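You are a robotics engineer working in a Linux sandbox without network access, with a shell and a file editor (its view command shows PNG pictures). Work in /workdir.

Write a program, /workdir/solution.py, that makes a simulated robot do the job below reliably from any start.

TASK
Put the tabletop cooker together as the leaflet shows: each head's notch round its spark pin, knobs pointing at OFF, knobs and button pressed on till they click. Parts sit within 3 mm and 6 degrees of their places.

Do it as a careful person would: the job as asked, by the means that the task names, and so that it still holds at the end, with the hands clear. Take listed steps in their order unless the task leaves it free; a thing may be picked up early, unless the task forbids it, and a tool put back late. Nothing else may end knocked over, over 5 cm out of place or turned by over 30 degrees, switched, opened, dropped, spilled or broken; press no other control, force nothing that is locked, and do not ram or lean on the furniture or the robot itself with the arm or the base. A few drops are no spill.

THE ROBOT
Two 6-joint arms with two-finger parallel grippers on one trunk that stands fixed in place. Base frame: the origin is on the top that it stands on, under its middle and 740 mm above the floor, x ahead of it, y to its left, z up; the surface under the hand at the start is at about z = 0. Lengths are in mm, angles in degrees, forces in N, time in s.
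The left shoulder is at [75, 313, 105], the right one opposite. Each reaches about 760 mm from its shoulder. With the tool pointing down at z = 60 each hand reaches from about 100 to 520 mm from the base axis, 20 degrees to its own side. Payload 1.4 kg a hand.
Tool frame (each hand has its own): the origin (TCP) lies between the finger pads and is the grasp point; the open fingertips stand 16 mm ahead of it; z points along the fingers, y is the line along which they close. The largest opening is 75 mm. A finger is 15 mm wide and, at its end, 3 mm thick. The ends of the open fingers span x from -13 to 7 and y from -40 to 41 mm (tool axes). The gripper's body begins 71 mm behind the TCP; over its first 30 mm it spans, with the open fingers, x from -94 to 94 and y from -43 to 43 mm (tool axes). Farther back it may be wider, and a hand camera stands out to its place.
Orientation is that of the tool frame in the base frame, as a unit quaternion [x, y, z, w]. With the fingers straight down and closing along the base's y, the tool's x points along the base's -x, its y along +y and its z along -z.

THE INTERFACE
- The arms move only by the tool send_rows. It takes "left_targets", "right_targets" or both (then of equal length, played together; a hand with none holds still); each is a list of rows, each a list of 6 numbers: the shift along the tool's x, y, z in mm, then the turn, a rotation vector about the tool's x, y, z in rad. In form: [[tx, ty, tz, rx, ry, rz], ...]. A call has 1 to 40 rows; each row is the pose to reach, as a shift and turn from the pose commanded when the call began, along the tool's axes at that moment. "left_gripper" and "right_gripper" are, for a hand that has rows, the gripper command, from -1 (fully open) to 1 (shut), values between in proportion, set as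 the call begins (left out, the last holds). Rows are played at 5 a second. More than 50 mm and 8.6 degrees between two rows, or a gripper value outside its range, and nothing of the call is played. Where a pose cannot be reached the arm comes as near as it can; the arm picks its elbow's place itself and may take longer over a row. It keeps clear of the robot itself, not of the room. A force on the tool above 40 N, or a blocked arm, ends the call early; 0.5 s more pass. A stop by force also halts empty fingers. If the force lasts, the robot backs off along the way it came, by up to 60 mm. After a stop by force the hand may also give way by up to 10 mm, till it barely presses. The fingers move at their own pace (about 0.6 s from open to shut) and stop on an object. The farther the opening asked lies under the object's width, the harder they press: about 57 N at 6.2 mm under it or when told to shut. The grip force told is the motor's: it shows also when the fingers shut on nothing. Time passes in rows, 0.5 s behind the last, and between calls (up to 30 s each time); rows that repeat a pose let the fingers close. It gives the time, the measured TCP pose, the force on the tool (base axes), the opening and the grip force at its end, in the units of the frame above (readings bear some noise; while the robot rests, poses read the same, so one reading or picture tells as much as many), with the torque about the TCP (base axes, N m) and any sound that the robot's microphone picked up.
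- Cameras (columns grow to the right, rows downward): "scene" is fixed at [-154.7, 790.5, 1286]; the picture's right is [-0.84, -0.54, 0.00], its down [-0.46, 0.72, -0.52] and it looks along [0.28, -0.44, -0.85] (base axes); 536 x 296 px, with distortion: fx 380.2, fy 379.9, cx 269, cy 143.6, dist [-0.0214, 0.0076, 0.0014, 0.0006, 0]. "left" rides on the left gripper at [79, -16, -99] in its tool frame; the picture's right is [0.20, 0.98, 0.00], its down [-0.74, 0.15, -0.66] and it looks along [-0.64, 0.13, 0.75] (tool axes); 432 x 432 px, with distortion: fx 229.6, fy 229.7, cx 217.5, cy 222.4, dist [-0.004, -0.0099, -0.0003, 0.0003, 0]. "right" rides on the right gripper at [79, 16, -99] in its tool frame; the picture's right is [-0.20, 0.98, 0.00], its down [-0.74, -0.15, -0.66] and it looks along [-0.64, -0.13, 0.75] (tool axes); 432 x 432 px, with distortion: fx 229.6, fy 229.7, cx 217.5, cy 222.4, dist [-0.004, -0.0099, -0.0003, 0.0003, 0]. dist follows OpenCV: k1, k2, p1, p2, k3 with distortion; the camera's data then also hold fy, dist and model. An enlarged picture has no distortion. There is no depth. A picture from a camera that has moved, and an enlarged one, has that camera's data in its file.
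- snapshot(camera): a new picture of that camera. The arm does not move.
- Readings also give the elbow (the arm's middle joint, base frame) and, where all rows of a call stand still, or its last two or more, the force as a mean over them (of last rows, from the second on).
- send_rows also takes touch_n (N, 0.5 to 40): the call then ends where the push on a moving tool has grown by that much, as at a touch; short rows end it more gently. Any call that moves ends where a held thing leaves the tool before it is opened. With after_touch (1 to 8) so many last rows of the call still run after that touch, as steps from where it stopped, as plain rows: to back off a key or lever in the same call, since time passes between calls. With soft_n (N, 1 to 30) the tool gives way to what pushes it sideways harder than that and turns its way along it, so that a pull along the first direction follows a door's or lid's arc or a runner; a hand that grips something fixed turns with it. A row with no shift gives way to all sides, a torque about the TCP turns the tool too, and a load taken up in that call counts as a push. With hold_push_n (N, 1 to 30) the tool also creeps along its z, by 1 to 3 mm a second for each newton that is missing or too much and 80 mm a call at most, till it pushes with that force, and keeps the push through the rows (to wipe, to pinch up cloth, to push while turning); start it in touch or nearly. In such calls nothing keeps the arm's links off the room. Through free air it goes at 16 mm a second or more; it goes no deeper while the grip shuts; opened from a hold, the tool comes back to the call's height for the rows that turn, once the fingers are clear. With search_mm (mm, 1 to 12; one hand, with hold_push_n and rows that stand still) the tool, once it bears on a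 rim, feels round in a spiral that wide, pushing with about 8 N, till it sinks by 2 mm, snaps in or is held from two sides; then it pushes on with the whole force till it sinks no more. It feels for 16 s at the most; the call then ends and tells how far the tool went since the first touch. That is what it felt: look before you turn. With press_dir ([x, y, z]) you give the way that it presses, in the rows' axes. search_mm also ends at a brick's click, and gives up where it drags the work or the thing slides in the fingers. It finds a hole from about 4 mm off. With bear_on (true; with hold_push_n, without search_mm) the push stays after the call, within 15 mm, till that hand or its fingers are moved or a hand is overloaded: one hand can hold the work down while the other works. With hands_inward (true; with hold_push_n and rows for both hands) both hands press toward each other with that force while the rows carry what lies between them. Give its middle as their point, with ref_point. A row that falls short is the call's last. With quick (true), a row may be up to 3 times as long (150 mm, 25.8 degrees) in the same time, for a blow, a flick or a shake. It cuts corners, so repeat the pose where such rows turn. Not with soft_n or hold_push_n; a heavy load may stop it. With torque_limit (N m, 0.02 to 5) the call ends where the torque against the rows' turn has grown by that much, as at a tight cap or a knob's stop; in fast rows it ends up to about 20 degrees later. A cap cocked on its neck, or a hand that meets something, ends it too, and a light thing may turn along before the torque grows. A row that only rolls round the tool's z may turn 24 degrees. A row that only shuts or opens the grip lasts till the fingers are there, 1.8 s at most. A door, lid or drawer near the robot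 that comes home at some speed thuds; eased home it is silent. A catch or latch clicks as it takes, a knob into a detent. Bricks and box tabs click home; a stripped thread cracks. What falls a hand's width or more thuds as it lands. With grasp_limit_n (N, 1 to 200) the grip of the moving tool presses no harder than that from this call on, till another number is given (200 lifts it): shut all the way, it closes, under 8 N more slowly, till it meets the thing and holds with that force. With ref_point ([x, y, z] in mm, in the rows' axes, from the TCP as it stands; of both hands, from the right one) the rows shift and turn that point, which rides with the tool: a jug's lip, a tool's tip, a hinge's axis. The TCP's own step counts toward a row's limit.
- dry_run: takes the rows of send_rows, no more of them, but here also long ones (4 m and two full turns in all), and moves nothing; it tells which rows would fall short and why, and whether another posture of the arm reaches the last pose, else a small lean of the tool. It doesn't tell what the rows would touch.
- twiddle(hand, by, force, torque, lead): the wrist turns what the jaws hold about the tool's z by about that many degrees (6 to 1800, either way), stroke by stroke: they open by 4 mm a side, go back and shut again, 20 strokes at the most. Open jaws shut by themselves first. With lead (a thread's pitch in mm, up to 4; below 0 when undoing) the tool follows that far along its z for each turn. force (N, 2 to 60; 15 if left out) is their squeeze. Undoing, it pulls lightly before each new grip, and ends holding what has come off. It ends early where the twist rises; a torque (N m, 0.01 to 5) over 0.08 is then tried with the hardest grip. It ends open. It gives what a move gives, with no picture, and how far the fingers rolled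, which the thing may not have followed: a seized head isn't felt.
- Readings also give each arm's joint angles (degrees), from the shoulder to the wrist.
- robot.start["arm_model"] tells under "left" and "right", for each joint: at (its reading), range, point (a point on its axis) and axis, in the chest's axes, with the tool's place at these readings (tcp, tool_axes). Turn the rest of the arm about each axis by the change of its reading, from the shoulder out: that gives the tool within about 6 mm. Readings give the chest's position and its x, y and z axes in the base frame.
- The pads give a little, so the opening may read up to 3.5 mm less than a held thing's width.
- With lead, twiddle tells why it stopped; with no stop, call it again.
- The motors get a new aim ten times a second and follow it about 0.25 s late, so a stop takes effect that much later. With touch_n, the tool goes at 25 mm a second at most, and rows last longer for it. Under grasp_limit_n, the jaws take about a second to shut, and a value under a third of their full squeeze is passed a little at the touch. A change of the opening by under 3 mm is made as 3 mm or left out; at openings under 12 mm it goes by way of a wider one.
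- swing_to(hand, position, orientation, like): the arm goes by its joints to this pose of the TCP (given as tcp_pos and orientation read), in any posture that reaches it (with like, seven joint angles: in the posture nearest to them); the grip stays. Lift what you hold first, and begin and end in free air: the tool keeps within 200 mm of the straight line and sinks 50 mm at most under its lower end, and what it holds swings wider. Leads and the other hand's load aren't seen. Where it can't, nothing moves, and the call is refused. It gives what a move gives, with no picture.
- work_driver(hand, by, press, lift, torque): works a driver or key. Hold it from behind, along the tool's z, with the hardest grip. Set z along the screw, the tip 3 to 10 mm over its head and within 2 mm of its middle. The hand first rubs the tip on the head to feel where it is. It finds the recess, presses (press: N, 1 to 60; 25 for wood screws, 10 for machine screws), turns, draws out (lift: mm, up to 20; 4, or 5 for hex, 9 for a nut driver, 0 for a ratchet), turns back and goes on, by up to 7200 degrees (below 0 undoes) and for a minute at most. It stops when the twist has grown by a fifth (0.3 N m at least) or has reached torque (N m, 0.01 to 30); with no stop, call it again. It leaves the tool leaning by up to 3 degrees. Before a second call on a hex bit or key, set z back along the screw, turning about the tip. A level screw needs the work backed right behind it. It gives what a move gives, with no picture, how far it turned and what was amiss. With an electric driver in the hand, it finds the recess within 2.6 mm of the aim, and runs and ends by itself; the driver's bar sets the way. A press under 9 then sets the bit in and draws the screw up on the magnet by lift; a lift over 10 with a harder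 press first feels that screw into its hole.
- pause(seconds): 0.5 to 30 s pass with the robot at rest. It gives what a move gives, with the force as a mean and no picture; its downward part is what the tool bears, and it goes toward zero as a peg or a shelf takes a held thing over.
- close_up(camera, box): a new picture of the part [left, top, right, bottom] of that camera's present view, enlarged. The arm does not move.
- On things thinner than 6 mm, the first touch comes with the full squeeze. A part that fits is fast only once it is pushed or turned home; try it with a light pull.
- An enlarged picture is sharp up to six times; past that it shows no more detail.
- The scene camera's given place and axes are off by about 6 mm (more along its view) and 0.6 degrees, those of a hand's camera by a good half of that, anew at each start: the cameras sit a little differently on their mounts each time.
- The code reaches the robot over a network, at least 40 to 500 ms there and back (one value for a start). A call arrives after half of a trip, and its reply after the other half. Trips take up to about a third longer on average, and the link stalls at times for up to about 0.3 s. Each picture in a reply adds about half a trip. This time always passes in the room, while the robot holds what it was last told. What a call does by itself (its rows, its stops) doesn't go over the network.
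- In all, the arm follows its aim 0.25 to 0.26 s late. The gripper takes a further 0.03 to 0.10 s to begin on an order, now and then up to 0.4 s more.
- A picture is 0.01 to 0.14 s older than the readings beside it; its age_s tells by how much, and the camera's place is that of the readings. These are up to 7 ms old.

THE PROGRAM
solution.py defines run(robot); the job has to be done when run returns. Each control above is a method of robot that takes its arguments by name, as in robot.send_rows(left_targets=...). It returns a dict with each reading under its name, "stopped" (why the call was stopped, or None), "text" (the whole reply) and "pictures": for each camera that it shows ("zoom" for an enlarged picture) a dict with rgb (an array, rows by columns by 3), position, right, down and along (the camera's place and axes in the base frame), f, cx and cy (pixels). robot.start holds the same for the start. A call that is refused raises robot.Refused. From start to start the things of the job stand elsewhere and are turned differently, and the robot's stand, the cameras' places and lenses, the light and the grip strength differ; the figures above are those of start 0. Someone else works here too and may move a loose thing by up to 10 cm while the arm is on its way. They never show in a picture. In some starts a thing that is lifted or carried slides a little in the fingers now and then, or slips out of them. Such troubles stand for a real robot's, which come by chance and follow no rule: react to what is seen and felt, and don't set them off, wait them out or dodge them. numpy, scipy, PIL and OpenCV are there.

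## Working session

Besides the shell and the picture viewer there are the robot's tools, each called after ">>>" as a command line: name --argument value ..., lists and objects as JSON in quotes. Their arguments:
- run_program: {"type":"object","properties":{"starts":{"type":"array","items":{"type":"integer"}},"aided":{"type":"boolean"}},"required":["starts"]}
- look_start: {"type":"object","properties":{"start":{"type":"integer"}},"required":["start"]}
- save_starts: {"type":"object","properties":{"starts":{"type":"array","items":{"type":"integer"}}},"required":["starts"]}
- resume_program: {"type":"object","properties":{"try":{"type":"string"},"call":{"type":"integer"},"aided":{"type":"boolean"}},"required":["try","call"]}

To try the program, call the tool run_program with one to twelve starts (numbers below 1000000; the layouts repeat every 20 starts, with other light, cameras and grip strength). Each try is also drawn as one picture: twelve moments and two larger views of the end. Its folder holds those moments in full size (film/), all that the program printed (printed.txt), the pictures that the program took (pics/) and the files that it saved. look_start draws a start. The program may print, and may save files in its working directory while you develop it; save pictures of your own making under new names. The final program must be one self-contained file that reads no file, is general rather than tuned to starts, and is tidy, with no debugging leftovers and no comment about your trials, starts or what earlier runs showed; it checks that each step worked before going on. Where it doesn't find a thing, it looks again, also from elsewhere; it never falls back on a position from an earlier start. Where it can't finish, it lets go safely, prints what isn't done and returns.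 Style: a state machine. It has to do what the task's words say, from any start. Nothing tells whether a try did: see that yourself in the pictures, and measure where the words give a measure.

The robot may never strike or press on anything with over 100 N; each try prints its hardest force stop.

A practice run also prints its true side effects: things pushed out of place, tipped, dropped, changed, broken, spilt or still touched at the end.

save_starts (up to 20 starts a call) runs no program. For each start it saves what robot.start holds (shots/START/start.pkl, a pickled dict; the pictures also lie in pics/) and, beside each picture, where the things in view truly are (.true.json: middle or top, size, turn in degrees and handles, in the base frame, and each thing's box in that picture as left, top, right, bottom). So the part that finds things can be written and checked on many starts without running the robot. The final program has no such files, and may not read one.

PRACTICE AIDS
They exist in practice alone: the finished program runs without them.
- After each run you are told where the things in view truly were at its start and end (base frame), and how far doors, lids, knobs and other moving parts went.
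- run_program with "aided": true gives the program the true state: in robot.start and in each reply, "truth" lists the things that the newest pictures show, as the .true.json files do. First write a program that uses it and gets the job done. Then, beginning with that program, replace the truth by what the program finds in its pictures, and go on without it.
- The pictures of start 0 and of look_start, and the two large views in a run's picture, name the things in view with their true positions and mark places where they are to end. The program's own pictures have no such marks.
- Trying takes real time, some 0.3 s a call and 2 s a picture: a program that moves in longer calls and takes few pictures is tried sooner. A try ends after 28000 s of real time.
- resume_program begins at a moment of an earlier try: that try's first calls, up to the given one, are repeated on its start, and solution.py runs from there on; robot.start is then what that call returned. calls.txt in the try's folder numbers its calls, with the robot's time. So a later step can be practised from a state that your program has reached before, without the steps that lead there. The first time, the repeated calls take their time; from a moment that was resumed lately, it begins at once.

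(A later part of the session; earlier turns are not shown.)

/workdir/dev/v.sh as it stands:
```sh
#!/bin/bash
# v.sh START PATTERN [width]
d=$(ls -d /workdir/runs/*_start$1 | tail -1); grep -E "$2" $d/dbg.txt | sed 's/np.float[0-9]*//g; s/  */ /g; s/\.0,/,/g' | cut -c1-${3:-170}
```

>>> run_program --starts '[100,103,106,113,115,101,102,104,105,107,108,109]'

```text
start 100: the program ran to its end; ended at 832 s after 716 calls; force stops 0; side effects: none; picture: runs/022_start100/film.png
truly, at the start (base frame, mm): tabletop cooker middle [358.0, 130.0, 41.0], turned -90.0 degrees; drip ring middle [220.0, 548.0, 14.0], turned -171.0 degrees; burner head middle [413.0, 362.0, 20.0], turned -115.0 degrees; flame ring middle [373.0, 558.0, 17.0], turned 47.0 degrees; burner lid middle [204.0, 338.0, 12.0], turned -6.0 degrees; pan support middle [522.0, 516.0, 28.0], turned -85.0 degrees; drip ring middle [244.0, -268.0, 16.0], turned -27.0 degrees; burner head middle [398.0, -110.0, 20.0], turned -68.0 degrees; flame ring middle [454.0, -198.0, 17.0], turned 33.0 degrees; burner lid middle [253.0, -80.0, 16.0], turned -80.0 degrees; pan support middle [452.0, -316.0, 28.0], turned -104.0 degrees; cooker knob middle [585.0, 376.0, 14.0], turned 85.0 degrees; cooker knob middle [529.0, -140.0, 19.0], turned -98.0 degrees; spark button middle [365.0, 488.0, 19.0], turned 72.0 degrees; drying board middle [353.0, -191.0, 5.0], turned -93.0 degrees; drying board middle [373.0, 445.0, 5.0], turned -90.0 degrees
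truly, at the end (base frame, mm): tabletop cooker middle [358.0, 130.0, 41.0], turned -90.0 degrees; drip ring middle [386.0, 208.0, 62.0], turned 100.0 degrees; burner head middle [386.0, 208.0, 70.0], turned -90.0 degrees; flame ring middle [386.0, 208.0, 81.0], turned 2.0 degrees; burner lid middle [386.0, 209.0, 88.0], turned -71.0 degrees; pan support middle [387.0, 208.0, 79.0], turned -90.0 degrees; drip ring middle [386.0, 52.0, 62.0], turned -16.0 degrees; burner head middle [386.0, 52.0, 70.0], turned -90.0 degrees; flame ring middle [386.0, 52.0, 81.0], turned 63.0 degrees; burner lid middle [386.0, 52.0, 88.0], turned -65.0 degrees; pan support middle [386.0, 52.0, 79.0], turned 0.0 degrees; cooker knob middle [268.0, 208.0, 72.0], turned -90.0 degrees; cooker knob middle [268.0, 52.0, 72.0], turned -90.0 degrees; spark button middle [268.0, 130.0, 67.0], turned -2.0 degrees; drying board middle [353.0, -191.0, 5.0], turned -93.0 degrees; drying board middle [373.0, 445.0, 5.0], turned -90.0 degrees
The cooker is put together.

start 103: the program ran to its end; ended at 774 s after 705 calls; force stops 0; side effects: none; picture: runs/022_start103/film.png
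truly, at the start (base frame, mm): tabletop cooker middle [370.0, 75.0, 41.0], turned -93.0 degrees; drip ring middle [254.0, 482.0, 16.0], turned -72.0 degrees; burner head middle [400.0, 358.0, 20.0], turned 91.0 degrees; flame ring middle [331.0, 327.0, 17.0], turned -90.0 degrees; burner lid middle [206.0, 311.0, 14.0], turned -129.0 degrees; pan support middle [423.0, 481.0, 33.0], turned 162.0 degrees; drip ring middle [280.0, -329.0, 16.0], turned -139.0 degrees; burner head middle [413.0, -152.0, 20.0], turned -65.0 degrees; flame ring middle [333.0, -152.0, 17.0], turned -90.0 degrees; burner lid middle [258.0, -165.0, 16.0], turned 31.0 degrees; pan support middle [462.0, -367.0, 28.0], turned -85.0 degrees; cooker knob middle [491.0, 355.0, 24.0], turned 170.0 degrees; cooker knob middle [496.0, -187.0, 24.0], turned -90.0 degrees; drying board middle [373.0, -235.0, 5.0], turned -90.0 degrees; drying board middle [371.0, 410.0, 5.0], turned -90.0 degrees; cooker leaflet middle [643.0, 80.0, 133.0], turned -90.0 degrees
truly, at the end (base frame, mm): tabletop cooker middle [370.0, 75.0, 41.0], turned -93.0 degrees; drip ring middle [403.0, 151.0, 62.0], turned -140.0 degrees; burner head middle [402.0, 151.0, 70.0], turned -93.0 degrees; flame ring middle [402.0, 151.0, 81.0], turned -123.0 degrees; burner lid middle [402.0, 151.0, 88.0], turned -174.0 degrees; pan support middle [403.0, 151.0, 79.0], turned 177.0 degrees; drip ring middle [394.0, -5.0, 62.0], turned -68.0 degrees; burner head middle [394.0, -4.0, 70.0], turned -93.0 degrees; flame ring middle [393.0, -5.0, 81.0], turned -79.0 degrees; burner lid middle [394.0, -4.0, 88.0], turned 43.0 degrees; pan support middle [394.0, -5.0, 79.0], turned -93.0 degrees; cooker knob middle [285.0, 158.0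, 72.0], turned -93.0 degrees; cooker knob middle [276.0, 3.0, 72.0], turned -93.0 degrees; spark button middle [280.0, 81.0, 67.0], turned -174.0 degrees; drying board middle [373.0, -235.0, 5.0], turned -90.0 degrees; drying board middle [371.0, 410.0, 5.0], turned -90.0 degrees
CARRY: the right arm stopped: stopped in row 8 (right hand): the held thing left the tool; the commanded pose is now the measured one
GRASP: the drip ring is no longer where it was
The cooker is put together.

start 106: the program ran to its end; ended at 765 s after 724 calls; force stops 0; side effects: none; picture: runs/022_start106/film.png
truly, at the start (base frame, mm): tabletop cooker middle [331.0, 125.0, 41.0], turned -93.0 degrees; drip ring middle [232.0, 566.0, 16.0], turned 127.0 degrees; burner head middle [363.0, 362.0, 20.0], turned -115.0 degrees; flame ring middle [283.0, 362.0, 17.0], turned -90.0 degrees; burner lid middle [169.0, 343.0, 16.0], turned -170.0 degrees; pan support middle [401.0, 535.0, 28.0], turned -93.0 degrees; drip ring middle [227.0, -276.0, 16.0], turned 5.0 degrees; burner head middle [415.0, -154.0, 20.0], turned -100.0 degrees; burner lid middle [175.0, -111.0, 16.0], turned -67.0 degrees; pan support middle [411.0, -295.0, 28.0], turned 26.0 degrees; cooker knob middle [463.0, 372.0, 24.0], turned -90.0 degrees; cooker knob middle [493.0, -117.0, 20.0], turned -5.0 degrees; spark button middle [311.0, 425.0, 19.0], turned -90.0 degrees; drying board middle [323.0, 445.0, 5.0], turned -90.0 degrees; drying board middle [323.0, -185.0, 5.0], turned -90.0 degrees; napkin middle [104.0, 839.0, 17.0], its own corners [[75.0, 813.0, 1.0], [20.0, 874.0, 10.0], [144.0, 982.0, 1.0], [176.0, 742.0, 4.0]], 32% lying open
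truly, at the end (base frame, mm): tabletop cooker middle [330.0, 125.0, 41.0], turned -93.0 degrees; drip ring middle [362.0, 202.0, 62.0], turned 54.0 degrees; burner head middle [362.0, 201.0, 70.0], turned -93.0 degrees; flame ring middle [362.0, 200.0, 81.0], turned -122.0 degrees; burner lid middle [362.0, 200.0, 88.0], turned -156.0 degrees; pan support middle [362.0, 201.0, 79.0], turned 177.0 degrees; drip ring middle [354.0, 46.0, 62.0], turned 19.0 degrees; burner head middle [355.0, 45.0, 70.0], turned -93.0 degrees; flame ring middle [355.0, 45.0, 81.0], turned 32.0 degrees; burner lid middle [354.0, 45.0, 88.0], turned -24.0 degrees; pan support middle [355.0, 45.0, 79.0], turned 87.0 degrees; cooker knob middle [244.0, 207.0, 72.0], turned -93.0 degrees; cooker knob middle [237.0, 51.0, 72.0], turned -93.0 degrees; spark button middle [241.0, 129.0, 67.0], turned -152.0 degrees; drying board middle [323.0, -185.0, 5.0], turned -90.0 degrees; drying board middle [323.0, 445.0, 5.0], turned -90.0 degrees
CARRY: the left arm stopped: stopped in row 4 (left hand): the held thing left the tool; the commanded pose is now the measured one
The cooker is put together.

start 113: the program ran to its end; ended at 887 s after 658 calls; force stops 0; side effects: none; picture: runs/022_start113/film.png
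truly, at the start (base frame, mm): tabletop cooker middle [313.0, 128.0, 41.0], turned -92.0 degrees; drip ring middle [180.0, 502.0, 16.0], turned -78.0 degrees; burner head middle [385.0, 350.0, 20.0], turned 26.0 degrees; flame ring middle [283.0, 362.0, 17.0], turned -90.0 degrees; burner lid middle [172.0, 348.0, 16.0], turned -66.0 degrees; pan support middle [381.0, 589.0, 28.0], turned 82.0 degrees; drip ring middle [260.0, -236.0, 16.0], turned -24.0 degrees; burner head middle [355.0, -98.0, 20.0], turned -66.0 degrees; flame ring middle [275.0, -97.0, 17.0], turned -91.0 degrees; burner lid middle [195.0, -95.0, 16.0], turned -91.0 degrees; pan support middle [466.0, -259.0, 28.0], turned -71.0 degrees; cooker knob middle [492.0, 395.0, 20.0], turned -52.0 degrees; cooker knob middle [453.0, -119.0, 24.0], turned 3.0 degrees; spark button middle [311.0, 425.0, 19.0], turned -90.0 degrees; drying board middle [323.0, 445.0, 5.0], turned -90.0 degrees; drying board middle [313.0, -180.0, 5.0], turned -91.0 degrees
truly, at the end (base frame, mm): tabletop cooker middle [313.0, 128.0, 41.0], turned -92.0 degrees; drip ring middle [343.0, 205.0, 62.0], turned -156.0 degrees; burner head middle [343.0, 205.0, 70.0], turned -91.0 degrees; flame ring middle [343.0, 205.0, 81.0], turned -121.0 degrees; burner lid middle [343.0, 205.0, 88.0], turned -112.0 degrees; pan support middle [343.0, 205.0, 79.0], turned -2.0 degrees; drip ring middle [339.0, 50.0, 62.0], turned 23.0 degrees; burner head middle [339.0, 49.0, 70.0], turned -91.0 degrees; flame ring middle [339.0, 49.0, 81.0], turned -76.0 degrees; burner lid middle [339.0, 50.0, 88.0], turned -63.0 degrees; pan support middle [339.0, 50.0, 79.0], turned -2.0 degrees; cooker knob middle [225.0, 208.0, 72.0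], turned -92.0 degrees; cooker knob middle [221.0, 53.0, 72.0], turned -92.0 degrees; spark button middle [223.0, 131.0, 67.0], turned -166.0 degrees; drying board middle [313.0, -180.0, 5.0], turned -91.0 degrees; drying board middle [323.0, 445.0, 5.0], turned -90.0 degrees
The cooker is put together.

start 115: the program ran to its end; ended at 742 s after 739 calls; force stops 1, the hardest at 40 N; side effects: none; picture: runs/022_start115/film.png
truly, at the start (base frame, mm): tabletop cooker middle [337.0, 191.0, 41.0], turned -90.0 degrees; drip ring middle [240.0, 565.0, 16.0], turned 104.0 degrees; burner head middle [413.0, 412.0, 20.0], turned -115.0 degrees; flame ring middle [333.0, 412.0, 17.0], turned -90.0 degrees; burner lid middle [206.0, 424.0, 13.0], turned -50.0 degrees; pan support middle [454.0, 625.0, 28.0], turned -103.0 degrees; drip ring middle [270.0, -262.0, 15.0], turned -16.0 degrees; burner head middle [413.0, -52.0, 20.0], turned -65.0 degrees; flame ring middle [297.0, -37.0, 17.0], turned -16.0 degrees; burner lid middle [205.0, -32.0, 13.0], turned 94.0 degrees; pan support middle [523.0, -190.0, 28.0], turned -84.0 degrees; cooker knob middle [547.0, 430.0, 19.0], turned 81.0 degrees; cooker knob middle [504.0, -74.0, 24.0], turned 104.0 degrees; spark button middle [307.0, 466.0, 19.0], turned 25.0 degrees; drying board middle [373.0, -135.0, 5.0], turned -90.0 degrees; drying board middle [373.0, 495.0, 5.0], turned -90.0 degrees
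truly, at the end (base frame, mm): tabletop cooker middle [337.0, 191.0, 41.0], turned -90.0 degrees; drip ring middle [365.0, 269.0, 62.0], turned 44.0 degrees; burner head middle [365.0, 270.0, 70.0], turned -90.0 degrees; flame ring middle [365.0, 269.0, 81.0], turned -105.0 degrees; burner lid middle [366.0, 269.0, 88.0], turned 174.0 degrees; pan support middle [365.0, 269.0, 79.0], turned -180.0 degrees; drip ring middle [366.0, 113.0, 62.0], turned 56.0 degrees; burner head middle [366.0, 113.0, 70.0], turned -89.0 degrees; flame ring middle [366.0, 113.0, 81.0], turned -1.0 degrees; burner lid middle [367.0, 113.0, 88.0], turned -150.0 degrees; pan support middle [366.0, 113.0, 79.0], turned 0.0 degrees; cooker knob middle [247.0, 269.0, 72.0], turned -90.0 degrees; cooker knob middle [248.0, 113.0, 72.0], turned -90.0 degrees; spark button middle [247.0, 191.0, 67.0], turned -35.0 degrees; drying board middle [373.0, -135.0, 5.0], turned -90.0 degrees; cooker leaflet middle [643.0, 180.0, 133.0], turned -90.0 degrees
CARRY: the left arm stopped: stopped in row 16 (left hand): the force on the tool passed its limit at 40 N (the readings are from after the stop); the commanded pose is now the measured one
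The cooker is put together.

start 101: the program ran to its end; ended at 802 s after 655 calls; force stops 0; side effects: none; picture: runs/022_start101/film.png
truly, at the start (base frame, mm): tabletop cooker middle [344.0, 76.0, 41.0], turned -92.0 degrees; drip ring middle [311.0, 485.0, 16.0], turned 101.0 degrees; burner head middle [413.0, 312.0, 20.0], turned -115.0 degrees; flame ring middle [313.0, 329.0, 17.0], turned 77.0 degrees; burner lid middle [208.0, 295.0, 14.0], turned 27.0 degrees; pan support middle [483.0, 528.0, 28.0], turned 93.0 degrees; drip ring middle [283.0, -338.0, 16.0], turned -27.0 degrees; burner head middle [413.0, -152.0, 20.0], turned -65.0 degrees; flame ring middle [324.0, -153.0, 17.0], turned 57.0 degrees; burner lid middle [216.0, -163.0, 16.0], turned 124.0 degrees; pan support middle [466.0, -363.0, 28.0], turned 159.0 degrees; cooker knob middle [484.0, 332.0, 24.0], turned -100.0 degrees; cooker knob middle [493.0, -152.0, 24.0], turned -90.0 degrees; spark button middle [304.0, 387.0, 19.0], turned 24.0 degrees; drying board middle [373.0, -235.0, 5.0], turned -90.0 degrees; drying board middle [373.0, 395.0, 5.0], turned -90.0 degrees
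truly, at the end (base frame, mm): tabletop cooker middle [344.0, 76.0, 41.0], turned -92.0 degrees; drip ring middle [375.0, 152.0, 62.0], turned 36.0 degrees; burner head middle [375.0, 152.0, 70.0], turned -92.0 degrees; flame ring middle [375.0, 152.0, 81.0], turned 59.0 degrees; burner lid middle [376.0, 152.0, 88.0], turned -36.0 degrees; pan support middle [375.0, 152.0, 79.0], turned 88.0 degrees; drip ring middle [369.0, -4.0, 62.0], turned 12.0 degrees; burner head middle [369.0, -4.0, 70.0], turned -92.0 degrees; flame ring middle [369.0, -3.0, 81.0], turned 85.0 degrees; burner lid middle [369.0, -3.0, 88.0], turned 138.0 degrees; pan support middle [369.0, -4.0, 79.0], turned 178.0 degrees; cooker knob middle [257.0, 157.0, 72.0], turned -92.0 degrees; cooker knob middle [251.0, 1.0, 72.0], turned -92.0 degrees; spark button middle [254.0, 79.0, 67.0], turned -39.0 degrees; drying board middle [373.0, -235.0, 5.0], turned -90.0 degrees; drying board middle [373.0, 395.0, 5.0], turned -90.0 degrees
GRASP: the burner head is no longer where it was
The cooker is put together.

start 102: the program ran to its end; ended at 663 s after 553 calls; force stops 0; side effects: none; picture: runs/022_start102/film.png
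truly, at the start (base frame, mm): tabletop cooker middle [381.0, 87.0, 41.0], turned -88.0 degrees; drip ring middle [234.0, 459.0, 16.0], turned -90.0 degrees; burner head middle [413.0, 312.0, 20.0], turned -115.0 degrees; flame ring middle [333.0, 312.0, 17.0], turned -90.0 degrees; burner lid middle [253.0, 312.0, 16.0], turned -90.0 degrees; pan support middle [438.0, 442.0, 33.0], turned -173.0 degrees; drip ring middle [204.0, -339.0, 16.0], turned 53.0 degrees; burner head middle [380.0, -163.0, 20.0], turned -69.0 degrees; flame ring middle [358.0, -279.0, 17.0], turned -4.0 degrees; burner lid middle [220.0, -152.0, 16.0], turned -94.0 degrees; pan support middle [457.0, -323.0, 28.0], turned -92.0 degrees; cooker knob middle [557.0, 393.0, 14.0], turned -86.0 degrees; cooker knob middle [459.0, -169.0, 24.0], turned -94.0 degrees; spark button middle [325.0, 471.0, 19.0], turned -38.0 degrees; drying board middle [334.0, -243.0, 5.0], turned -94.0 degrees; drying board middle [373.0, 395.0, 5.0], turned -90.0 degrees
truly, at the end (base frame, mm): tabletop cooker middle [381.0, 87.0, 41.0], turned -88.0 degrees; drip ring middle [406.0, 167.0, 62.0], turned -142.0 degrees; burner head middle [406.0, 167.0, 70.0], turned -88.0 degrees; flame ring middle [406.0, 166.0, 81.0], turned -117.0 degrees; burner lid middle [406.0, 166.0, 88.0], turned -117.0 degrees; pan support middle [406.0, 166.0, 79.0], turned -178.0 degrees; drip ring middle [413.0, 11.0, 62.0], turned 147.0 degrees; burner head middle [413.0, 11.0, 70.0], turned -88.0 degrees; flame ring middle [413.0, 10.0, 81.0], turned 29.0 degrees; burner lid middle [413.0, 9.0, 88.0], turned -62.0 degrees; pan support middle [413.0, 10.0, 79.0], turned -88.0 degrees; cooker knob middle [294.0, 6.0,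 72.0], turned -88.0 degrees; spark button middle [291.0, 84.0, 67.0], turned -110.0 degrees; drying board middle [334.0, -243.0, 5.0], turned -94.0 degrees; drying board middle [373.0, 395.0, 5.0], turned -90.0 degrees; cooker leaflet middle [643.0, 32.0, 133.0], turned -90.0 degrees
The cooker is put together.

start 104: the program ran to its end; ended at 1009 s after 669 calls; force stops 0; side effects: none; picture: runs/022_start104/film.png
truly, at the start (base frame, mm): tabletop cooker middle [358.0, 130.0, 41.0], turned -90.0 degrees; burner head middle [413.0, 362.0, 20.0], turned -115.0 degrees; flame ring middle [324.0, 353.0, 17.0], turned -68.0 degrees; burner lid middle [209.0, 346.0, 14.0], turned -32.0 degrees; pan support middle [526.0, 529.0, 28.0], turned 144.0 degrees; drip ring middle [334.0, -226.0, 16.0], turned -124.0 degrees; burner head middle [413.0, -102.0, 20.0], turned -65.0 degrees; burner lid middle [205.0, -100.0, 13.0], turned -128.0 degrees; pan support middle [497.0, -247.0, 28.0], turned 169.0 degrees; cooker knob middle [566.0, 401.0, 14.0], turned 64.0 degrees; cooker knob middle [493.0, -102.0, 24.0], turned -90.0 degrees; spark button middle [361.0, 425.0, 19.0], turned -90.0 degrees; drying board middle [373.0, -185.0, 5.0], turned -90.0 degrees; drying board middle [373.0, 445.0, 5.0], turned -90.0 degrees; cooker leaflet middle [643.0, 130.0, 133.0], turned -90.0 degrees
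truly, at the end (base frame, mm): tabletop cooker middle [358.0, 130.0, 41.0], turned -90.0 degrees; drip ring middle [386.0, 208.0, 62.0], turned 33.0 degrees; burner head middle [386.0, 208.0, 70.0], turned -90.0 degrees; flame ring middle [386.0, 208.0, 81.0], turned -96.0 degrees; burner lid middle [386.0, 209.0, 88.0], turned -105.0 degrees; pan support middle [386.0, 208.0, 79.0], turned 90.0 degrees; drip ring middle [387.0, 52.0, 62.0], turned -96.0 degrees; burner head middle [386.0, 52.0, 70.0], turned -90.0 degrees; flame ring middle [386.0, 52.0, 81.0], turned 128.0 degrees; burner lid middle [386.0, 52.0, 88.0], turned -10.0 degrees; pan support middle [386.0, 52.0, 79.0], turned -90.0 degrees; cooker knob middle [268.0, 208.0, 72.0], turned -90.0 degrees; cooker knob middle [268.0, 52.0, 72.0], turned -90.0 degrees; drying board middle [373.0, -185.0, 5.0], turned -90.0 degrees; drying board middle [373.0, 445.0, 5.0], turned -90.0 degrees; cooker leaflet middle [643.0, 130.0, 133.0], turned -90.0 degrees
The cooker is put together.

start 105: the program ran to its end; ended at 904 s after 725 calls; force stops 0; side effects: none; picture: runs/022_start105/film.png
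truly, at the start (base frame, mm): tabletop cooker middle [391.0, 75.0, 41.0], turned -90.0 degrees; drip ring middle [261.0, 494.0, 16.0], turned -120.0 degrees; burner head middle [408.0, 330.0, 20.0], turned 159.0 degrees; flame ring middle [232.0, 302.0, 17.0], turned 160.0 degrees; burner lid middle [300.0, 380.0, 16.0], turned 179.0 degrees; pan support middle [468.0, 537.0, 28.0], turned -108.0 degrees; drip ring middle [311.0, -365.0, 16.0], turned -177.0 degrees; burner head middle [397.0, -192.0, 20.0], turned -111.0 degrees; burner lid middle [527.0, -254.0, 12.0], turned -19.0 degrees; pan support middle [482.0, -365.0, 28.0], turned -92.0 degrees; cooker knob middle [485.0, 314.0, 24.0], turned -91.0 degrees; cooker knob middle [479.0, -173.0, 24.0], turned -91.0 degrees; drying board middle [357.0, -254.0, 5.0], turned -91.0 degrees; drying board middle [366.0, 398.0, 5.0], turned -91.0 degrees; cooker leaflet middle [639.0, 53.0, 133.0], turned -90.0 degrees
truly, at the end (base frame, mm): tabletop cooker middle [391.0, 75.0, 41.0], turned -90.0 degrees; drip ring middle [419.0, 153.0, 62.0], turned 165.0 degrees; burner head middle [419.0, 152.0, 70.0], turned -89.0 degrees; flame ring middle [419.0, 152.0, 81.0], turned 160.0 degrees; burner lid middle [420.0, 152.0, 88.0], turned 149.0 degrees; pan support middle [419.0, 153.0, 79.0], turned -180.0 degrees; drip ring middle [419.0, -4.0, 62.0], turned -119.0 degrees; burner head middle [420.0, -3.0, 70.0], turned -89.0 degrees; flame ring middle [421.0, -3.0, 81.0], turned 0.0 degrees; burner lid middle [421.0, -4.0, 88.0], turned 14.0 degrees; pan support middle [419.0, -3.0, 79.0], turned -89.0 degrees; cooker knob middle [300.0, 152.0, 72.0], turned -90.0 degrees; cooker knob middle [302.0, -4.0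, 72.0], turned -89.0 degrees; spark button middle [301.0, 74.0, 67.0], turned 99.0 degrees; drying board middle [357.0, -254.0, 5.0], turned -91.0 degrees; drying board middle [366.0, 398.0, 5.0], turned -91.0 degrees
PLAN: a lid is not in view
SEAT: the lid does not go down
The cooker is put together.

start 107: the program ran to its end; ended at 696 s after 662 calls; force stops 0; side effects: none; picture: runs/022_start107/film.png
truly, at the start (base frame, mm): tabletop cooker middle [373.0, 87.0, 41.0], turned -91.0 degrees; drip ring middle [211.0, 503.0, 14.0], turned -21.0 degrees; burner head middle [408.0, 320.0, 20.0], turned -116.0 degrees; flame ring middle [328.0, 321.0, 17.0], turned -91.0 degrees; burner lid middle [214.0, 358.0, 16.0], turned -100.0 degrees; pan support middle [432.0, 516.0, 28.0], turned -63.0 degrees; drip ring middle [259.0, -368.0, 14.0], turned 50.0 degrees; burner head middle [413.0, -152.0, 20.0], turned -65.0 degrees; flame ring middle [333.0, -152.0, 17.0], turned -90.0 degrees; burner lid middle [208.0, -186.0, 14.0], turned -66.0 degrees; pan support middle [480.0, -343.0, 28.0], turned 160.0 degrees; cooker knob middle [508.0, 352.0, 24.0], turned 99.0 degrees; cooker knob middle [493.0, -152.0, 24.0], turned -90.0 degrees; spark button middle [357.0, 384.0, 19.0], turned -91.0 degrees; drying board middle [373.0, -235.0, 5.0], turned -90.0 degrees; drying board middle [369.0, 404.0, 5.0], turned -91.0 degrees
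truly, at the end (base frame, mm): tabletop cooker middle [373.0, 87.0, 41.0], turned -91.0 degrees; drip ring middle [401.0, 164.0, 62.0], turned -116.0 degrees; burner head middle [402.0, 165.0, 70.0], turned -91.0 degrees; flame ring middle [401.0, 165.0, 81.0], turned -107.0 degrees; burner lid middle [401.0, 164.0, 88.0], turned -101.0 degrees; pan support middle [402.0, 164.0, 79.0], turned -91.0 degrees; drip ring middle [399.0, 9.0, 62.0], turned 104.0 degrees; burner head middle [400.0, 9.0, 70.0], turned -91.0 degrees; flame ring middle [400.0, 8.0, 81.0], turned -77.0 degrees; burner lid middle [401.0, 8.0, 88.0], turned 43.0 degrees; pan support middle [400.0, 8.0, 79.0], turned 179.0 degrees; cooker knob middle [284.0, 166.0, 72.0], turned -91.0 degrees; cooker knob middle [282.0, 10.0, 72.0], turned -90.0 degrees; spark button middle [283.0, 88.0, 67.0], turned -152.0 degrees; drying board middle [373.0, -235.0, 5.0], turned -90.0 degrees; drying board middle [369.0, 404.0, 5.0], turned -91.0 degrees
The cooker is put together.

start 108: the program ran to its end; ended at 896 s after 870 calls; force stops 0; side effects: none; picture: runs/022_start108/film.png
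truly, at the start (base frame, mm): tabletop cooker middle [358.0, 80.0, 41.0], turned -90.0 degrees; drip ring middle [205.0, 480.0, 14.0], turned -145.0 degrees; burner head middle [409.0, 316.0, 20.0], turned -116.0 degrees; flame ring middle [310.0, 315.0, 17.0], turned 118.0 degrees; burner lid middle [228.0, 291.0, 16.0], turned -101.0 degrees; pan support middle [549.0, 430.0, 28.0], turned -126.0 degrees; drip ring middle [267.0, -337.0, 16.0], turned -97.0 degrees; burner head middle [413.0, -152.0, 20.0], turned -65.0 degrees; flame ring middle [333.0, -152.0, 17.0], turned -90.0 degrees; burner lid middle [205.0, -128.0, 13.0], turned 61.0 degrees; pan support middle [462.0, -298.0, 33.0], turned -9.0 degrees; cooker knob middle [489.0, 315.0, 24.0], turned -91.0 degrees; cooker knob middle [544.0, -185.0, 20.0], turned -160.0 degrees; spark button middle [379.0, 451.0, 19.0], turned 50.0 degrees; drying board middle [373.0, -235.0, 5.0], turned -90.0 degrees; drying board middle [370.0, 400.0, 5.0], turned -91.0 degrees
truly, at the end (base frame, mm): tabletop cooker middle [358.0, 80.0, 41.0], turned -90.0 degrees; drip ring middle [386.0, 158.0, 62.0], turned 138.0 degrees; burner head middle [386.0, 158.0, 70.0], turned -90.0 degrees; flame ring middle [385.0, 158.0, 81.0], turned 103.0 degrees; burner lid middle [385.0, 158.0, 88.0], turned -146.0 degrees; pan support middle [386.0, 158.0, 79.0], turned 180.0 degrees; drip ring middle [386.0, 2.0, 62.0], turned -53.0 degrees; burner head middle [386.0, 2.0, 70.0], turned -89.0 degrees; flame ring middle [386.0, 2.0, 81.0], turned -74.0 degrees; burner lid middle [386.0, 1.0, 88.0], turned 163.0 degrees; pan support middle [386.0, 2.0, 79.0], turned 90.0 degrees; cooker knob middle [268.0, 158.0, 72.0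], turned -90.0 degrees; cooker knob middle [268.0, 2.0, 72.0], turned -90.0 degrees; spark button middle [268.0, 80.0, 67.0], turned -24.0 degrees; drying board middle [373.0, -235.0, 5.0], turned -90.0 degrees; drying board middle [370.0, 400.0, 5.0], turned -91.0 degrees
The burner head does not sit right.
ALIGN: the burner head does not come over its seat
GRASP: the burner head is no longer where it was
CARRY: the left arm stopped: stopped in row 1 (left hand): the held thing left the tool; the commanded pose is now the measured one
The burner head does not sit right.
The cooker is put together.

start 109: the program ran to its end; ended at 831 s after 559 calls; force stops 0; side effects: none; picture: runs/022_start109/film.png
truly, at the start (base frame, mm): tabletop cooker middle [358.0, 130.0, 41.0], turned -90.0 degrees; drip ring middle [225.0, 554.0, 14.0], turned 35.0 degrees; flame ring middle [278.0, 330.0, 17.0], turned -83.0 degrees; burner lid middle [253.0, 417.0, 16.0], turned -172.0 degrees; pan support middle [508.0, 532.0, 28.0], turned 19.0 degrees; drip ring middle [237.0, -263.0, 16.0], turned -50.0 degrees; burner head middle [365.0, -116.0, 20.0], turned 109.0 degrees; flame ring middle [354.0, -269.0, 17.0], turned -64.0 degrees; burner lid middle [269.0, -122.0, 16.0], turned -104.0 degrees; pan support middle [489.0, -223.0, 28.0], turned -94.0 degrees; cooker knob middle [524.0, 402.0, 24.0], turned -89.0 degrees; cooker knob middle [444.0, -93.0, 24.0], turned -88.0 degrees; spark button middle [360.0, 452.0, 19.0], turned -12.0 degrees; drying board middle [373.0, 445.0, 5.0], turned -90.0 degrees; drying board middle [327.0, -181.0, 5.0], turned -88.0 degrees; napkin middle [154.0, 839.0, 17.0], its own corners [[125.0, 813.0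, 1.0], [70.0, 874.0, 10.0], [194.0, 982.0, 1.0], [226.0, 742.0, 4.0]], 32% lying open
truly, at the end (base frame, mm): tabletop cooker middle [358.0, 130.0, 41.0], turned -90.0 degrees; drip ring middle [387.0, 208.0, 62.0], turned -54.0 degrees; burner head middle [386.0, 208.0, 70.0], turned -90.0 degrees; flame ring middle [386.0, 207.0, 81.0], turned -157.0 degrees; burner lid middle [387.0, 207.0, 88.0], turned 143.0 degrees; pan support middle [386.0, 209.0, 79.0], turned 0.0 degrees; drip ring middle [386.0, 52.0, 62.0], turned 14.0 degrees; burner head middle [386.0, 52.0, 70.0], turned -90.0 degrees; flame ring middle [386.0, 52.0, 81.0], turned -34.0 degrees; burner lid middle [386.0, 52.0, 88.0], turned -89.0 degrees; pan support middle [386.0, 52.0, 79.0], turned 0.0 degrees; cooker knob middle [268.0, 208.0, 72.0], turned -90.0 degrees; cooker knob middle [268.0, 52.0, 72.0], turned -90.0 degrees; spark button middle [268.0, 130.0, 67.0], turned -85.0 degrees; drying board middle [327.0, -181.0, 5.0], turned -88.0 degrees; drying board middle [373.0, 445.0, 5.0], turned -90.0 degrees
The cooker is put together.
```

```bash
cd /workdir; grep -n -B8 -A14 SETBACK runs/022_start115/dbg.txt | sed 's/np.float[0-9]*//g; s/  */ /g' | cut -c1-230; cat dev/tr.py
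```

```text
319-[515 565s] == REVIEW
320-[515 565s] == PLAN
321-[545 565s] plan knob 1 (545.8 431.3 8.8 y171.8 t22.9) left cost inf 27.53 hold (0, 0, 22) lean 45 cant 0 goal (374.0 534.0 13.0 y150.0 t10.0) [[16, 57, 27, 83, 11, 22], [43, 25, 81, 69, 33, 70]]
322-[545 565s] == GRASP
323-[551 580s] pre [ 3.9 -0.4 1.4 -0.2 -0. -0.6] 0.76 125
324-[555 584s] at [-1.6 1.4 0.7 -0.1 -0.2 0. ] [-9.1 -2.4 -1.5]
325-[556 585s] width 11.1 60.2
326-[557 586s] == CARRY
327:[558 590s] SETBACK the left arm stopped: stopped in row 16 (left hand): the force on the tool passed its limit at 40 N (the readings are from after the stop); the commanded pose is now the measured one
328-[558 590s] == RECOVER
329-[558 590s] == CARRY
330-[559 593s] == SET_DOWN
331-[561 596s] down 5 [ 0. 1. -0.8 0.3 -0. -0. ] [ 1.4 -0.3 1. ]
332-[561 596s] == RELEASE
333-[568 602s] examine knob (374.0 534.0 10.0 y-140.1 t0.0) [((0.89), '(373.6 534.7 10.8 y-139.0 t0.4)'), ((0.89), '(373.6 534.7 10.8 y-139.0 t0.4)')]
334-[568 602s] == PLAN
335-[601 602s] plan knob 1 (373.6 534.7 10.8 y-139.0 t0.4) left cost inf 10.6 hold (0, 0, 22) lean 5 cant 0 goal (156.0 144.0 0.0 y-150.0 t0.0) [[35, 39, 58, 85, -1, -5], [-44, -12, 123, 74, -5, -73]]
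336-[601 602s] == GRASP
337-[605 613s] pre [-0.6 -0.4 -0.4 -0.2 0.2 0. ] 0.88 108
338-[609 617s] at [ 0.4 0.1 0.3 -0. 0.1 -0.1] [-3. -1.7 -0.3]
339-[610 618s] width 11.1 60.3
340-[611 619s] == CARRY
341-[612 625s] == SET_DOWN
# tr.py RUN from to : list moves
from rl import *
R=Run(sys.argv[1])
for n in range(int(sys.argv[2]),int(sys.argv[3])+1):
    nm,k,r=R.C[n]
    if nm!='send_rows': continue
    s='left' if 'left_targets' in k else 'right'; h=R.H[s]; h.read(r)
    print(n,s,len(k[s+'_targets']),'t%.0f'%r['time_s'],h.tool[:3,3].round(),h.joints.round(),np.round(k[s+'_targets'][-1][:3]),'F',h.force.round(),'w',h.width,[l[:230] for l in r['text'].split('\n') if not l.startswith(('left_','right_','time','chest','left joints','right joints'))])
```

```bash
cd /workdir; dev/v.sh 108 'plan|SETBACK|CHECK burner|lowered|pre|width|examine burner' 230 | sed -n 1,60p
```

```text
[77 107s] examine burner head (418.0 -152.0 9.0 y0.0 t0.0) [((0.74), '(414.7 -152.3 8.6 y25.3 t0.4)'), ((0.74), '(414.7 -152.3 8.6 y25.3 t0.4)')]
[97 140s] examine burner head (410.0 320.0 9.0 y0.0 t0.0) [((0.6), '(409.1 318.0 9.6 y-25.4 t0.8)'), ((0.6), '(409.1 318.0 9.6 y-25.4 t0.8)')]
[112 165s] plan drip ring 0 (266.7 -338.3 8.2 y-0.0 t0.2) right cost 0.91 0.91 hold (0, -53, 9) lean 10 cant 0 goal (388.8 3.5 55.1 y45.2 t0.0) [[-25, -11, 122, 61, 0, 5], [35, 36, 53, 83, 2, 20]]
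[116 172s] pre [-0.7 0.5 -0.3 -0.2 0.3 -0. ] 0.84 238
[119 175s] width 1.4 59.3
[133 190s] lowered [-0. -0.5 -0.5 0.2 -0.4 -0.1] [3. 3.2 4.3] []
[142 197s] plan drip ring 1 (203.6 481.3 9.2 y0.1 t8.6) left cost 0.5 0.5 hold (0, -53, 9) lean 0 cant 0 goal (388.2 159.5 55.1 y-74.8 t0.0) [[45, -5, 115, 60, 6, 2], [-32, 27, 69, 82, 1, 0]]
[146 203s] pre [ 1.8 -0.5 -0.8 -0.2 -0.1 -0. ] 0.69 228
[149 206s] width 2.9 59.0
[161 223s] lowered [-0.4 -0.1 -1.3 -0.3 -0.2 -0. ] [ 1.8 -0.6 3.3] []
[170 229s] plan burner head 0 (414.7 -152.3 8.6 y25.3 t0.4) right cost 5.27 5.27 hold (0, 0, 9) lean 15 cant 0 goal (388.8 3.5 59.6 y0.2 t0.0) [[22, 24, 83, 60, -7, -22], [42, 36, 52, 79, 4, 22]]
[175 237s] pre [-1.6 1.9 -0.5 0.3 0.3 0.1] 0.74 282
[178 241s] width 56.7 58.8
[195 257s] lowered [ 0.2 -0.2 -0.7 0.3 -0.3 -0.4] [2.7 2.9 2.3] []
[204 263s] CHECK burner head 0 [ 0.2 0.1 -0.1 0.2 -0.4 3.8] 1
[204 263s] plan burner head 0 (389.0 3.6 59.5 y4.0 t0.4) left cost 4.27 4.27 hold (0, 0, 9) lean 10 cant 0 goal (388.8 3.5 59.6 y0.2 t0.0) [[-43, 38, 49, 80, -1, -5], [-43, 38, 49, 80, 0, -1]]
[209 273s] pre [-0.8 -1. 1.9 -0.8 -0.2 -0.9] 0.73 298
[213 277s] width 55.6 58.6
[253 304s] SETBACK the burner head does not come over its seat
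[265 325s] examine burner head (160.0 -10.0 10.0 y-40.0 t0.0) [((0.82), '(162.0 -10.8 0.5 y-50.2 t0.5)'), ((0.81), '(162.0 -10.8 0.5 y-50.2 t0.4)')]
[265 325s] plan burner head 0 (162.0 -10.8 0.5 y-50.2 t0.5) left cost 4.74 4.74 hold (0, 0, 9) lean 15 cant 0 goal (388.8 3.5 59.6 y0.2 t0.0) [[-74, 11, 101, 50, 3, 8], [-43, 32, 59, 72, -2, -11]]
[270 336s] pre [ -1.5 0.6 -12.5 -0.3 -1. -0. ] 0.07 292
[272 337s] pre [-36.8 7.2 -33.7 -0.4 0.8 -0.3] 0.17 304
[272 337s] SETBACK the burner head is no longer where it was
[316 395s] examine burner head (120.0 22.0 9.0 y0.0 t0.0) [((0.71), '(117.5 28.3 3.7 y-48.5 t0.9)'), ((0.71), '(117.4 28.3 3.7 y-49.1 t0.8)')]
[322 401s] plan burner head 0 (117.5 28.3 3.7 y-48.5 t0.9) left cost 4.53 4.53 hold (0, 0, 9) lean 10 cant 0 goal (388.8 3.5 59.6 y0.2 t0.0) [[-80, 5, 108, 54, -1, -9], [-42, 38, 49, 81, -3, -20]]
[326 408s] pre [ 0.8 -0.7 -1.3 -0.2 0.4 -0.2] 0.7 297
[329 411s] width 56.7 58.5
[331 414s] SETBACK the left arm stopped: stopped in row 1 (left hand): the held thing left the tool; the commanded pose is now the measured one
[343 426s] examine burner head (160.0 46.0 10.0 y-59.9 t0.0) [((0.73), '(161.7 47.6 2.8 y-59.3 t0.9)'), ((0.73), '(161.7 47.6 2.8 y-59.3 t0.9)')]
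[343 426s] plan burner head 0 (161.7 47.6 2.8 y-59.3 t0.9) left cost 4.55 4.55 hold (0, 0, 9) lean 10 cant 0 goal (388.8 3.5 59.6 y0.2 t0.0) [[-71, 3, 110, 53, 2, 10], [-42, 38, 49, 81, -3, -20]]
[347 431s] pre [-1.7 -2.2 -1.2 -0.2 0.6 -0.4] 0.71 297
[352 436s] width 56.7 58.1
[366 450s] lowered [-0.5 0.2 -0.7 -0.2 -0.1 -0.2] [ 3. -2.9 4.3] []
[375 456s] CHECK burner head 0 [-0. 0.7 0.3 -0.6 -0.6 4.8] 1
[378 458s] plan burner head 0 (388.8 4.2 59.9 y5.0 t0.9) left cost 4.61 4.61 hold (0, 0, 9) lean 15 cant 0 goal (388.8 3.5 59.6 y0.2 t0.0) [[-43, 31, 60, 70, -1, -6], [-43, 32, 59, 71, 0, -1]]
[382 462s] pre [-1. -2.6 1.1 0.1 -0.2 -0.1] 0.7 284
[386 467s] width 56.8 59.1
[412 487s] lowered [-0.7 0.2 -1. -0.3 -0.1 -0.1] [-0.5 1. 0.3] []
[421 492s] CHECK burner head 0 [-0. 1. 0.2 -0.7 -0.6 0.8] 1
[424 494s] plan burner head 1 (409.1 318.0 9.6 y-25.4 t0.8) left cost 4.18 4.18 hold (0, 0, 9) lean 0 cant 0 goal (388.2 159.5 59.6 y0.2 t0.0) [[0, 26, 80, 71, 0, 27], [-21, 26, 69, 82, 1, -19]]
[428 499s] pre [ 1.1 0.7 -0.7 -0.3 -0.7 -0.1] 0.67 305
[433 504s] width 55.3 59.1
[447 518s] lowered [ 0.2 0.3 -0.5 -0.1 -0.2 0.4] [ 2.2 -1. 3.3] []
[456 524s] CHECK burner head 1 [-0.6 0.3 0.8 -0.3 -0.5 0.2] 1
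[456 524s] plan flame ring 0 (334.1 -152.8 8.4 y-0.1 t0.2) right cost 3.92 3.92 hold (0, 0, 9) lean 15 cant 0 goal (388.8 3.5 73.0 y15.2 t0.0) [[27, 9, 103, 55, -2, -2], [42, 36, 49, 81, -2, -3]]
[462 532s] pre [-0.4 1.6 -0.6 0.2 -0.2 -0. ] 0.83 232
[465 535s] width 44.2 58.9
[482 552s] lowered [ 0.3 -1.1 -0.5 0.1 -0.2 -0. ] [3.6 3.5 5.1] []
[492 558s] plan flame ring 1 (309.9 317.2 8.4 y-0.1 t0.7) left cost 3.16 3.16 hold (0, 0, 9) lean 0 cant 0 goal (388.2 159.5 73.0 y-14.8 t0.0) [[3, 7, 106, 65, 0, 5], [-23, 27, 65, 86, 1, -6]]
[497 566s] pre [ 0.4 -0.6 -0.4 0.1 -0. -0. ] 0.76 244
[502 571s] width 44.2 58.6
[513 582s] lowered [ 0.1 0.8 0.8 -0.3 -0.4 0.1] [ 2.3 -1.4 4.5] []
[522 588s] plan lid 0 (209.3 -127.2 5.7 y0.0 t27.1) left cost 6.03 6.03 hold (0, 0, 9.5) lean 20 cant 0 goal (388.8 3.5 80.9 y105.2 t0.0) [[-81, 34, 72, 61, -7, 74], [-43, 27, 63, 68, 2, 4]]
[528 597s] pre [ 2.4 -2.1 6.5 -0.8 -0.2 -0.1] 0.83 120
[532 601s] width 50.4 59.0
[546 616s] lowered [-0.3 -0.2 -0.2 -0. -0.1 -0. ] [ 3.4 -2.9 3.1] []
[557 622s] plan lid 1 (228.4 293.4 7.7 y0.3 t1.0) left cost 3.82 3.82 hold (0, 0, 9.5) lean 5 cant 0 goal (388.2 159.5 80.9 y-44.8 t0.0) [[3, -17, 127, 64, -1, -25], [-23, 21, 70, 81, 0, -6]]
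[561 627s] pre [-0.7 -0.3 -0.1 0.7 -0.1 -0. ] 0.77 130
[564 631s] width 50.5 59.2
```

```bash
cd /workdir; export OMP_NUM_THREADS=1; awk -F'[][ ]' '$2>=178 && $2<=253' runs/022_start108/dbg.txt | sed 's/np.float[0-9]*//g; s/  */ /g' | cut -c1-150 | grep -v '=='; cd dev; python3 tr.py 115 555 560;  python3 tr.py 108 329 336; python3 rl.py 108 194 197 204 217 240 253
```

```text
[178 241s] width 56.7 58.8
[182 245s] sight burner head (34.7 -77.0 45.4 y0.2 t1.0) 0.77 239 | cooker [ 0. -1.3 -0.2 -0.1 -0.1 -0. ] 0.61 696
[182 245s] held [ 4.4 0.1 -1. -0.2 -0.1 0.2] way [ 5.3 -1.1 -41.8 -1. 0.2 -0.2] 55.2
[185 247s] sight burner head (38.5 -76.3 34.5 y0.7 t0.4) 0.77 239 | cooker [ 0.8 -1.5 -0.4 -0.1 -0.1 -0.1] 0.66 526
[185 247s] held [-0.1 0. 0.1 -0.2 0. -0.8] way [ 1.6 -1.8 -30.8 -0.2 0.3 -0.7] 55.2
[188 250s] sight burner head (39.3 -76.3 31.5 y0.7 t0.3) 0.79 238 | cooker [ 0.9 -2.3 -0.1 -0.1 -0.1 -0.2] 0.63 528
[188 250s] held [-0.2 0. -0.3 -0.3 -0.1 -0.6] way [ 0.8 -1.7 -27.9 -0.1 0.2 -0.7] 55.2
[191 252s] sight burner head (39.6 -78.2 29.0 y0.1 t0.1) 0.8 238 | cooker [ 0.9 -1.9 -0.5 -0.2 -0.1 -0.2] 0.66 480
[191 252s] held [ 0.2 -0.2 0.3 0.1 0. -0. ] way [ 0.5 0.1 -25.4 -0.1 -0.1 -0.1] 55.2
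[194 254s] sight burner head (39.8 -77.9 18.5 y-0.3 t0.5) 0.79 238 | cooker [ 0.6 -1.9 -0.4 -0. -0.1 -0.1] 0.65 430
[194 254s] held [ 0.1 0.1 -0.1 0.1 0.2 0.4] way [ 0.3 -0.1 -14.9 0.3 -0.4 0.3] 55.2
[195 257s] lowered [ 0.2 -0.2 -0.7 0.3 -0.3 -0.4] [2.7 2.9 2.3] []
[197 257s] sight burner head (40.0 -77.7 3.5 y-0.4 t0.6) 0.77 237 | cooker [ 0.2 -1.8 -0.5 0. -0.1 -0.1] 0.66 358
[197 257s] held [ 0.1 0.1 -0.1 0. -0.2 0.2] way [-0. -0.3 0.1 -0.3 0.5 0.4] 55.2
[204 263s] sight burner head (40.2 -77.9 3.5 y3.8 t0.4) 0.71 309 | cooker [ 0.9 -1. -0. 0.1 -0. -0.2] 0.7 751
[204 263s] CHECK burner head 0 [ 0.2 0.1 -0.1 0.2 -0.4 3.8] 1
[204 263s] plan burner head 0 (389.0 3.6 59.5 y4.0 t0.4) left cost 4.27 4.27 hold (0, 0, 9) lean 10 cant 0 goal (388.8 3.5 59.6 y0.2 t0.0) [[-43, 38, 
[209 273s] pre [-0.8 -1. 1.9 -0.8 -0.2 -0.9] 0.73 298
[212 276s] at [-0.2 -0.1 -0.3 -0.2 -0.1 0.1] [ 5.3 -6. 1.8]
[213 277s] width 55.6 58.6
[217 280s] sight burner head (42.2 -78.9 43.5 y0.5 t0.4) 0.67 241 | cooker [-0.5 -0.9 1.7 -0.1 -0.1 -0.1] 0.53 409
[217 280s] held [-1.2 -0.1 -1.2 -0.1 -0.1 -0.5] way [ -2.1 0.9 -39.9 0.4 0. -0.5] 55.6
[220 282s] sight burner head (39.8 -76.9 24.5 y-0.4 t1.0) 0.68 242 | cooker [-0.7 -1.7 2.4 -0.1 -0.1 0. ] 0.52 387
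[220 282s] held [ 0.1 0.3 -0.3 0. 0.2 -0. ] way [ 0.3 -1.1 -20.9 -0.2 -1. 0.4] 55.6
[223 284s] sight burner head (41.4 -77.6 31.6 y0.5 t0.3) 0.68 241 | cooker [-1.3 -1.9 1.9 -0.1 -0.2 -0.2] 0.52 329
[223 284s] held [ 0. -0.3 0.2 -0.1 -0.1 -0.4] way [ -1.3 -0.5 -28. -0.2 0.1 -0.5] 55.6
[226 287s] sight burner head (40.7 -78.3 24.0 y-0.9 t0.8) 0.68 242 | cooker [-0.9 -2.4 1.8 -0. -0. -0.1] 0.54 328
[226 287s] held [-0. 0.1 0. 0.2 -0.2 1.1] way [ -0.7 0.3 -20.4 0.3 0.8 0.9] 55.6
[229 289s] sight burner head (40.7 -79.1 23.9 y-0.9 t0.4) 0.69 241 | cooker [-0.8 -1.4 1.1 -0.3 -0.2 0. ] 0.56 329
[229 289s] held [-0. -0.1 0. 0. -0.1 0.4] way [ -0.7 1. -20.3 0. 0.4 0.9] 55.6
[232 290s] sight burner head (40.7 -79.6 23.7 y-0.5 t1.0) 0.69 242 | cooker [-0.4 -1.2 1. -0.4 -0.2 0.1] 0.55 324
[232 290s] held [-0.1 -0.1 0.1 0.1 -0. 0.3] way [ -0.6 1.4 -20.1 0.5 0.9 0.5] 55.6
[235 292s] sight burner head (40.6 -79.5 23.9 y-0.5 t0.7) 0.68 241 | cooker [-0.4 -1.2 0.7 -0.4 -0.2 0.1] 0.56 328
[235 292s] held [ 0.1 0.1 -0.1 -0. -0. 0.2] way [ -0.5 1.4 -20.3 0.3 0.6 0.5] 55.6
[238 294s] sight burner head (40.7 -79.9 23.7 y-0.8 t1.0) 0.69 242 | cooker [-0.3 -0.9 0.6 -0.3 -0.1 0.1] 0.55 327
[238 294s] held [-0.1 -0. 0. 0.1 -0.1 0.8] way [ -0.7 1.7 -20.1 0.6 0.8 0.8] 55.6
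[241 296s] sight burner head (40.7 -80.0 23.8 y-0.8 t1.0) 0.68 242 | cooker [-0.2 -0.7 0.3 -0.3 -0.1 0.1] 0.56 324
[241 296s] held [-0. 0. -0. -0.1 -0.3 0.5] way [ -0.7 1.9 -20.3 0.5 0.8 0.8] 55.6
[244 298s] sight burner head (40.8 -80.4 23.6 y0.7 t1.8) 0.68 245 | cooker [-0.3 -0.7 0.4 -0.3 -0.1 0.1] 0.58 337
[244 298s] held [-0.1 -0. 0. -0.2 -0.9 -0.7] way [ -0.8 2.3 -20. 1.4 1.2 -0.7] 55.6
[247 300s] sight burner head (40.8 -80.4 23.3 y1.8 t2.7) 0.69 248 | cooker [-0.2 -0.6 0.1 -0.2 -0.1 0.1] 0.56 347
[247 300s] held [-0.3 0.1 0. -0.5 -1.5 -1.2] way [ -0.8 2.3 -19.7 1.6 2.2 -1.8] 55.6
[250 302s] sight burner head (40.6 -79.6 23.7 y0.3 t1.6) 0.66 248 | cooker [-0.5 -0.7 0.2 -0.2 -0.1 0. ] 0.52 381
[250 302s] held [ 0. 0. -0.2 -0.2 -0.8 0. ] way [ -0.6 1.5 -20.1 0.7 1.4 -0.3] 55.6
[253 304s] sight burner head (40.8 -80.0 23.1 y0.6 t3.9) 0.59 258 | cooker [-0.3 -0.7 0.1 -0.3 -0.1 0. ] 0.54 383
[253 304s] held [-0.5 0.1 -0.1 -0.6 -3.5 -0.3] way [ -0.8 1.9 -19.5 2.2 3.3 -0.6] 55.4
[253 304s] SETBACK the burner head does not come over its seat
555 left 1 t584 [556. 433.  40.] [16. 60. 22. 85. 12. 23.] [ 1. -0.  1.] F [-9. -2. -2.] w 26.0 []
556 left 1 t585 [557. 432.  41.] [16. 60. 22. 85. 12. 23.] [ 0. -0. -0.] F [-0. -0.  1.] w 11.1 []
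557 left 2 t586 [554. 430.  48.] [16. 62. 16. 90. 12. 23.] [ -7.  -2. -18.] F [10.  4.  2.] w 11.1 []
558 left 16 t590 [376. 537.  98.] [43. 22. 74. 77. 33. 70.] [174.  67. -70.] F [-4. -4. -2.] w 11.1 ['stops so far: 1, the hardest at 40 N', 'stopped in row 16 (left hand): the force on the tool passed its limit at 40 N (the readings are from after the stop); the commanded pose is now the measured one']
559 left 12 t593 [372. 533.  58.] [ 33.   9. 104.  35.  -5.  -3.] [33. -2. 38.] F [ 2.  2. -1.] w 11.1 ['stops so far: 1, the hardest at 40 N']
560 left 1 t594 [372. 532.  53.] [ 33.   9. 106.  33.  -4.  -4.] [ 4. -0.  5.] F [2. 2. 0.] w 11.1 ['stops so far: 1, the hardest at 40 N']
329 left 1 t411 [117.  30.  21.] [-80.   5. 108.  53.  -1.  -9.] [0. 0. 0.] F [-0. -1.  2.] w 56.7 []
330 left 2 t412 [116.  32.  36.] [-80.   4. 106.  58.  -1.  -9.] [ -4.  -1. -19.] F [-1.  0. -2.] w 57.7 []
331 left 15 t414 [116.  33.  38.] [-80.   4. 106.  58.  -1.  -9.] [-126.  255.  -58.] F [ 0. -0. -1.] w 32.8 ['stopped in row 1 (left hand): the held thing left the tool; the commanded pose is now the measured one']
332 left 10 t417 [160.  49.  36.] [-71.   2. 108.  57.   2.  11.] [-0. 48.  4.] F [-1. -0.  2.] w 32.8 []
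333 left 1 t418 [160.  48.  35.] [-71.   2. 108.  57.   3.  11.] [ 1. -0.  6.] F [-3.  5.  2.] w 32.8 []
334 left 1 t418 [160.  48.  34.] [-71.   3. 108.  57.   3.  11.] [ 1. -0.  4.] F [-0.  0.  9.] w 32.8 []
335 left 1 t419 [159.  48.  34.] [-71.   3. 108.  57.   3.  11.] [ 1. -0.  4.] F [-2.  3. 10.] w 32.8 []
336 left 4 t420 [159.  48.  33.] [-71.   3. 108.  56.   3.  11.] [ 3. -0. 14.] F [-1.  0. 21.] w 32.8 []
```

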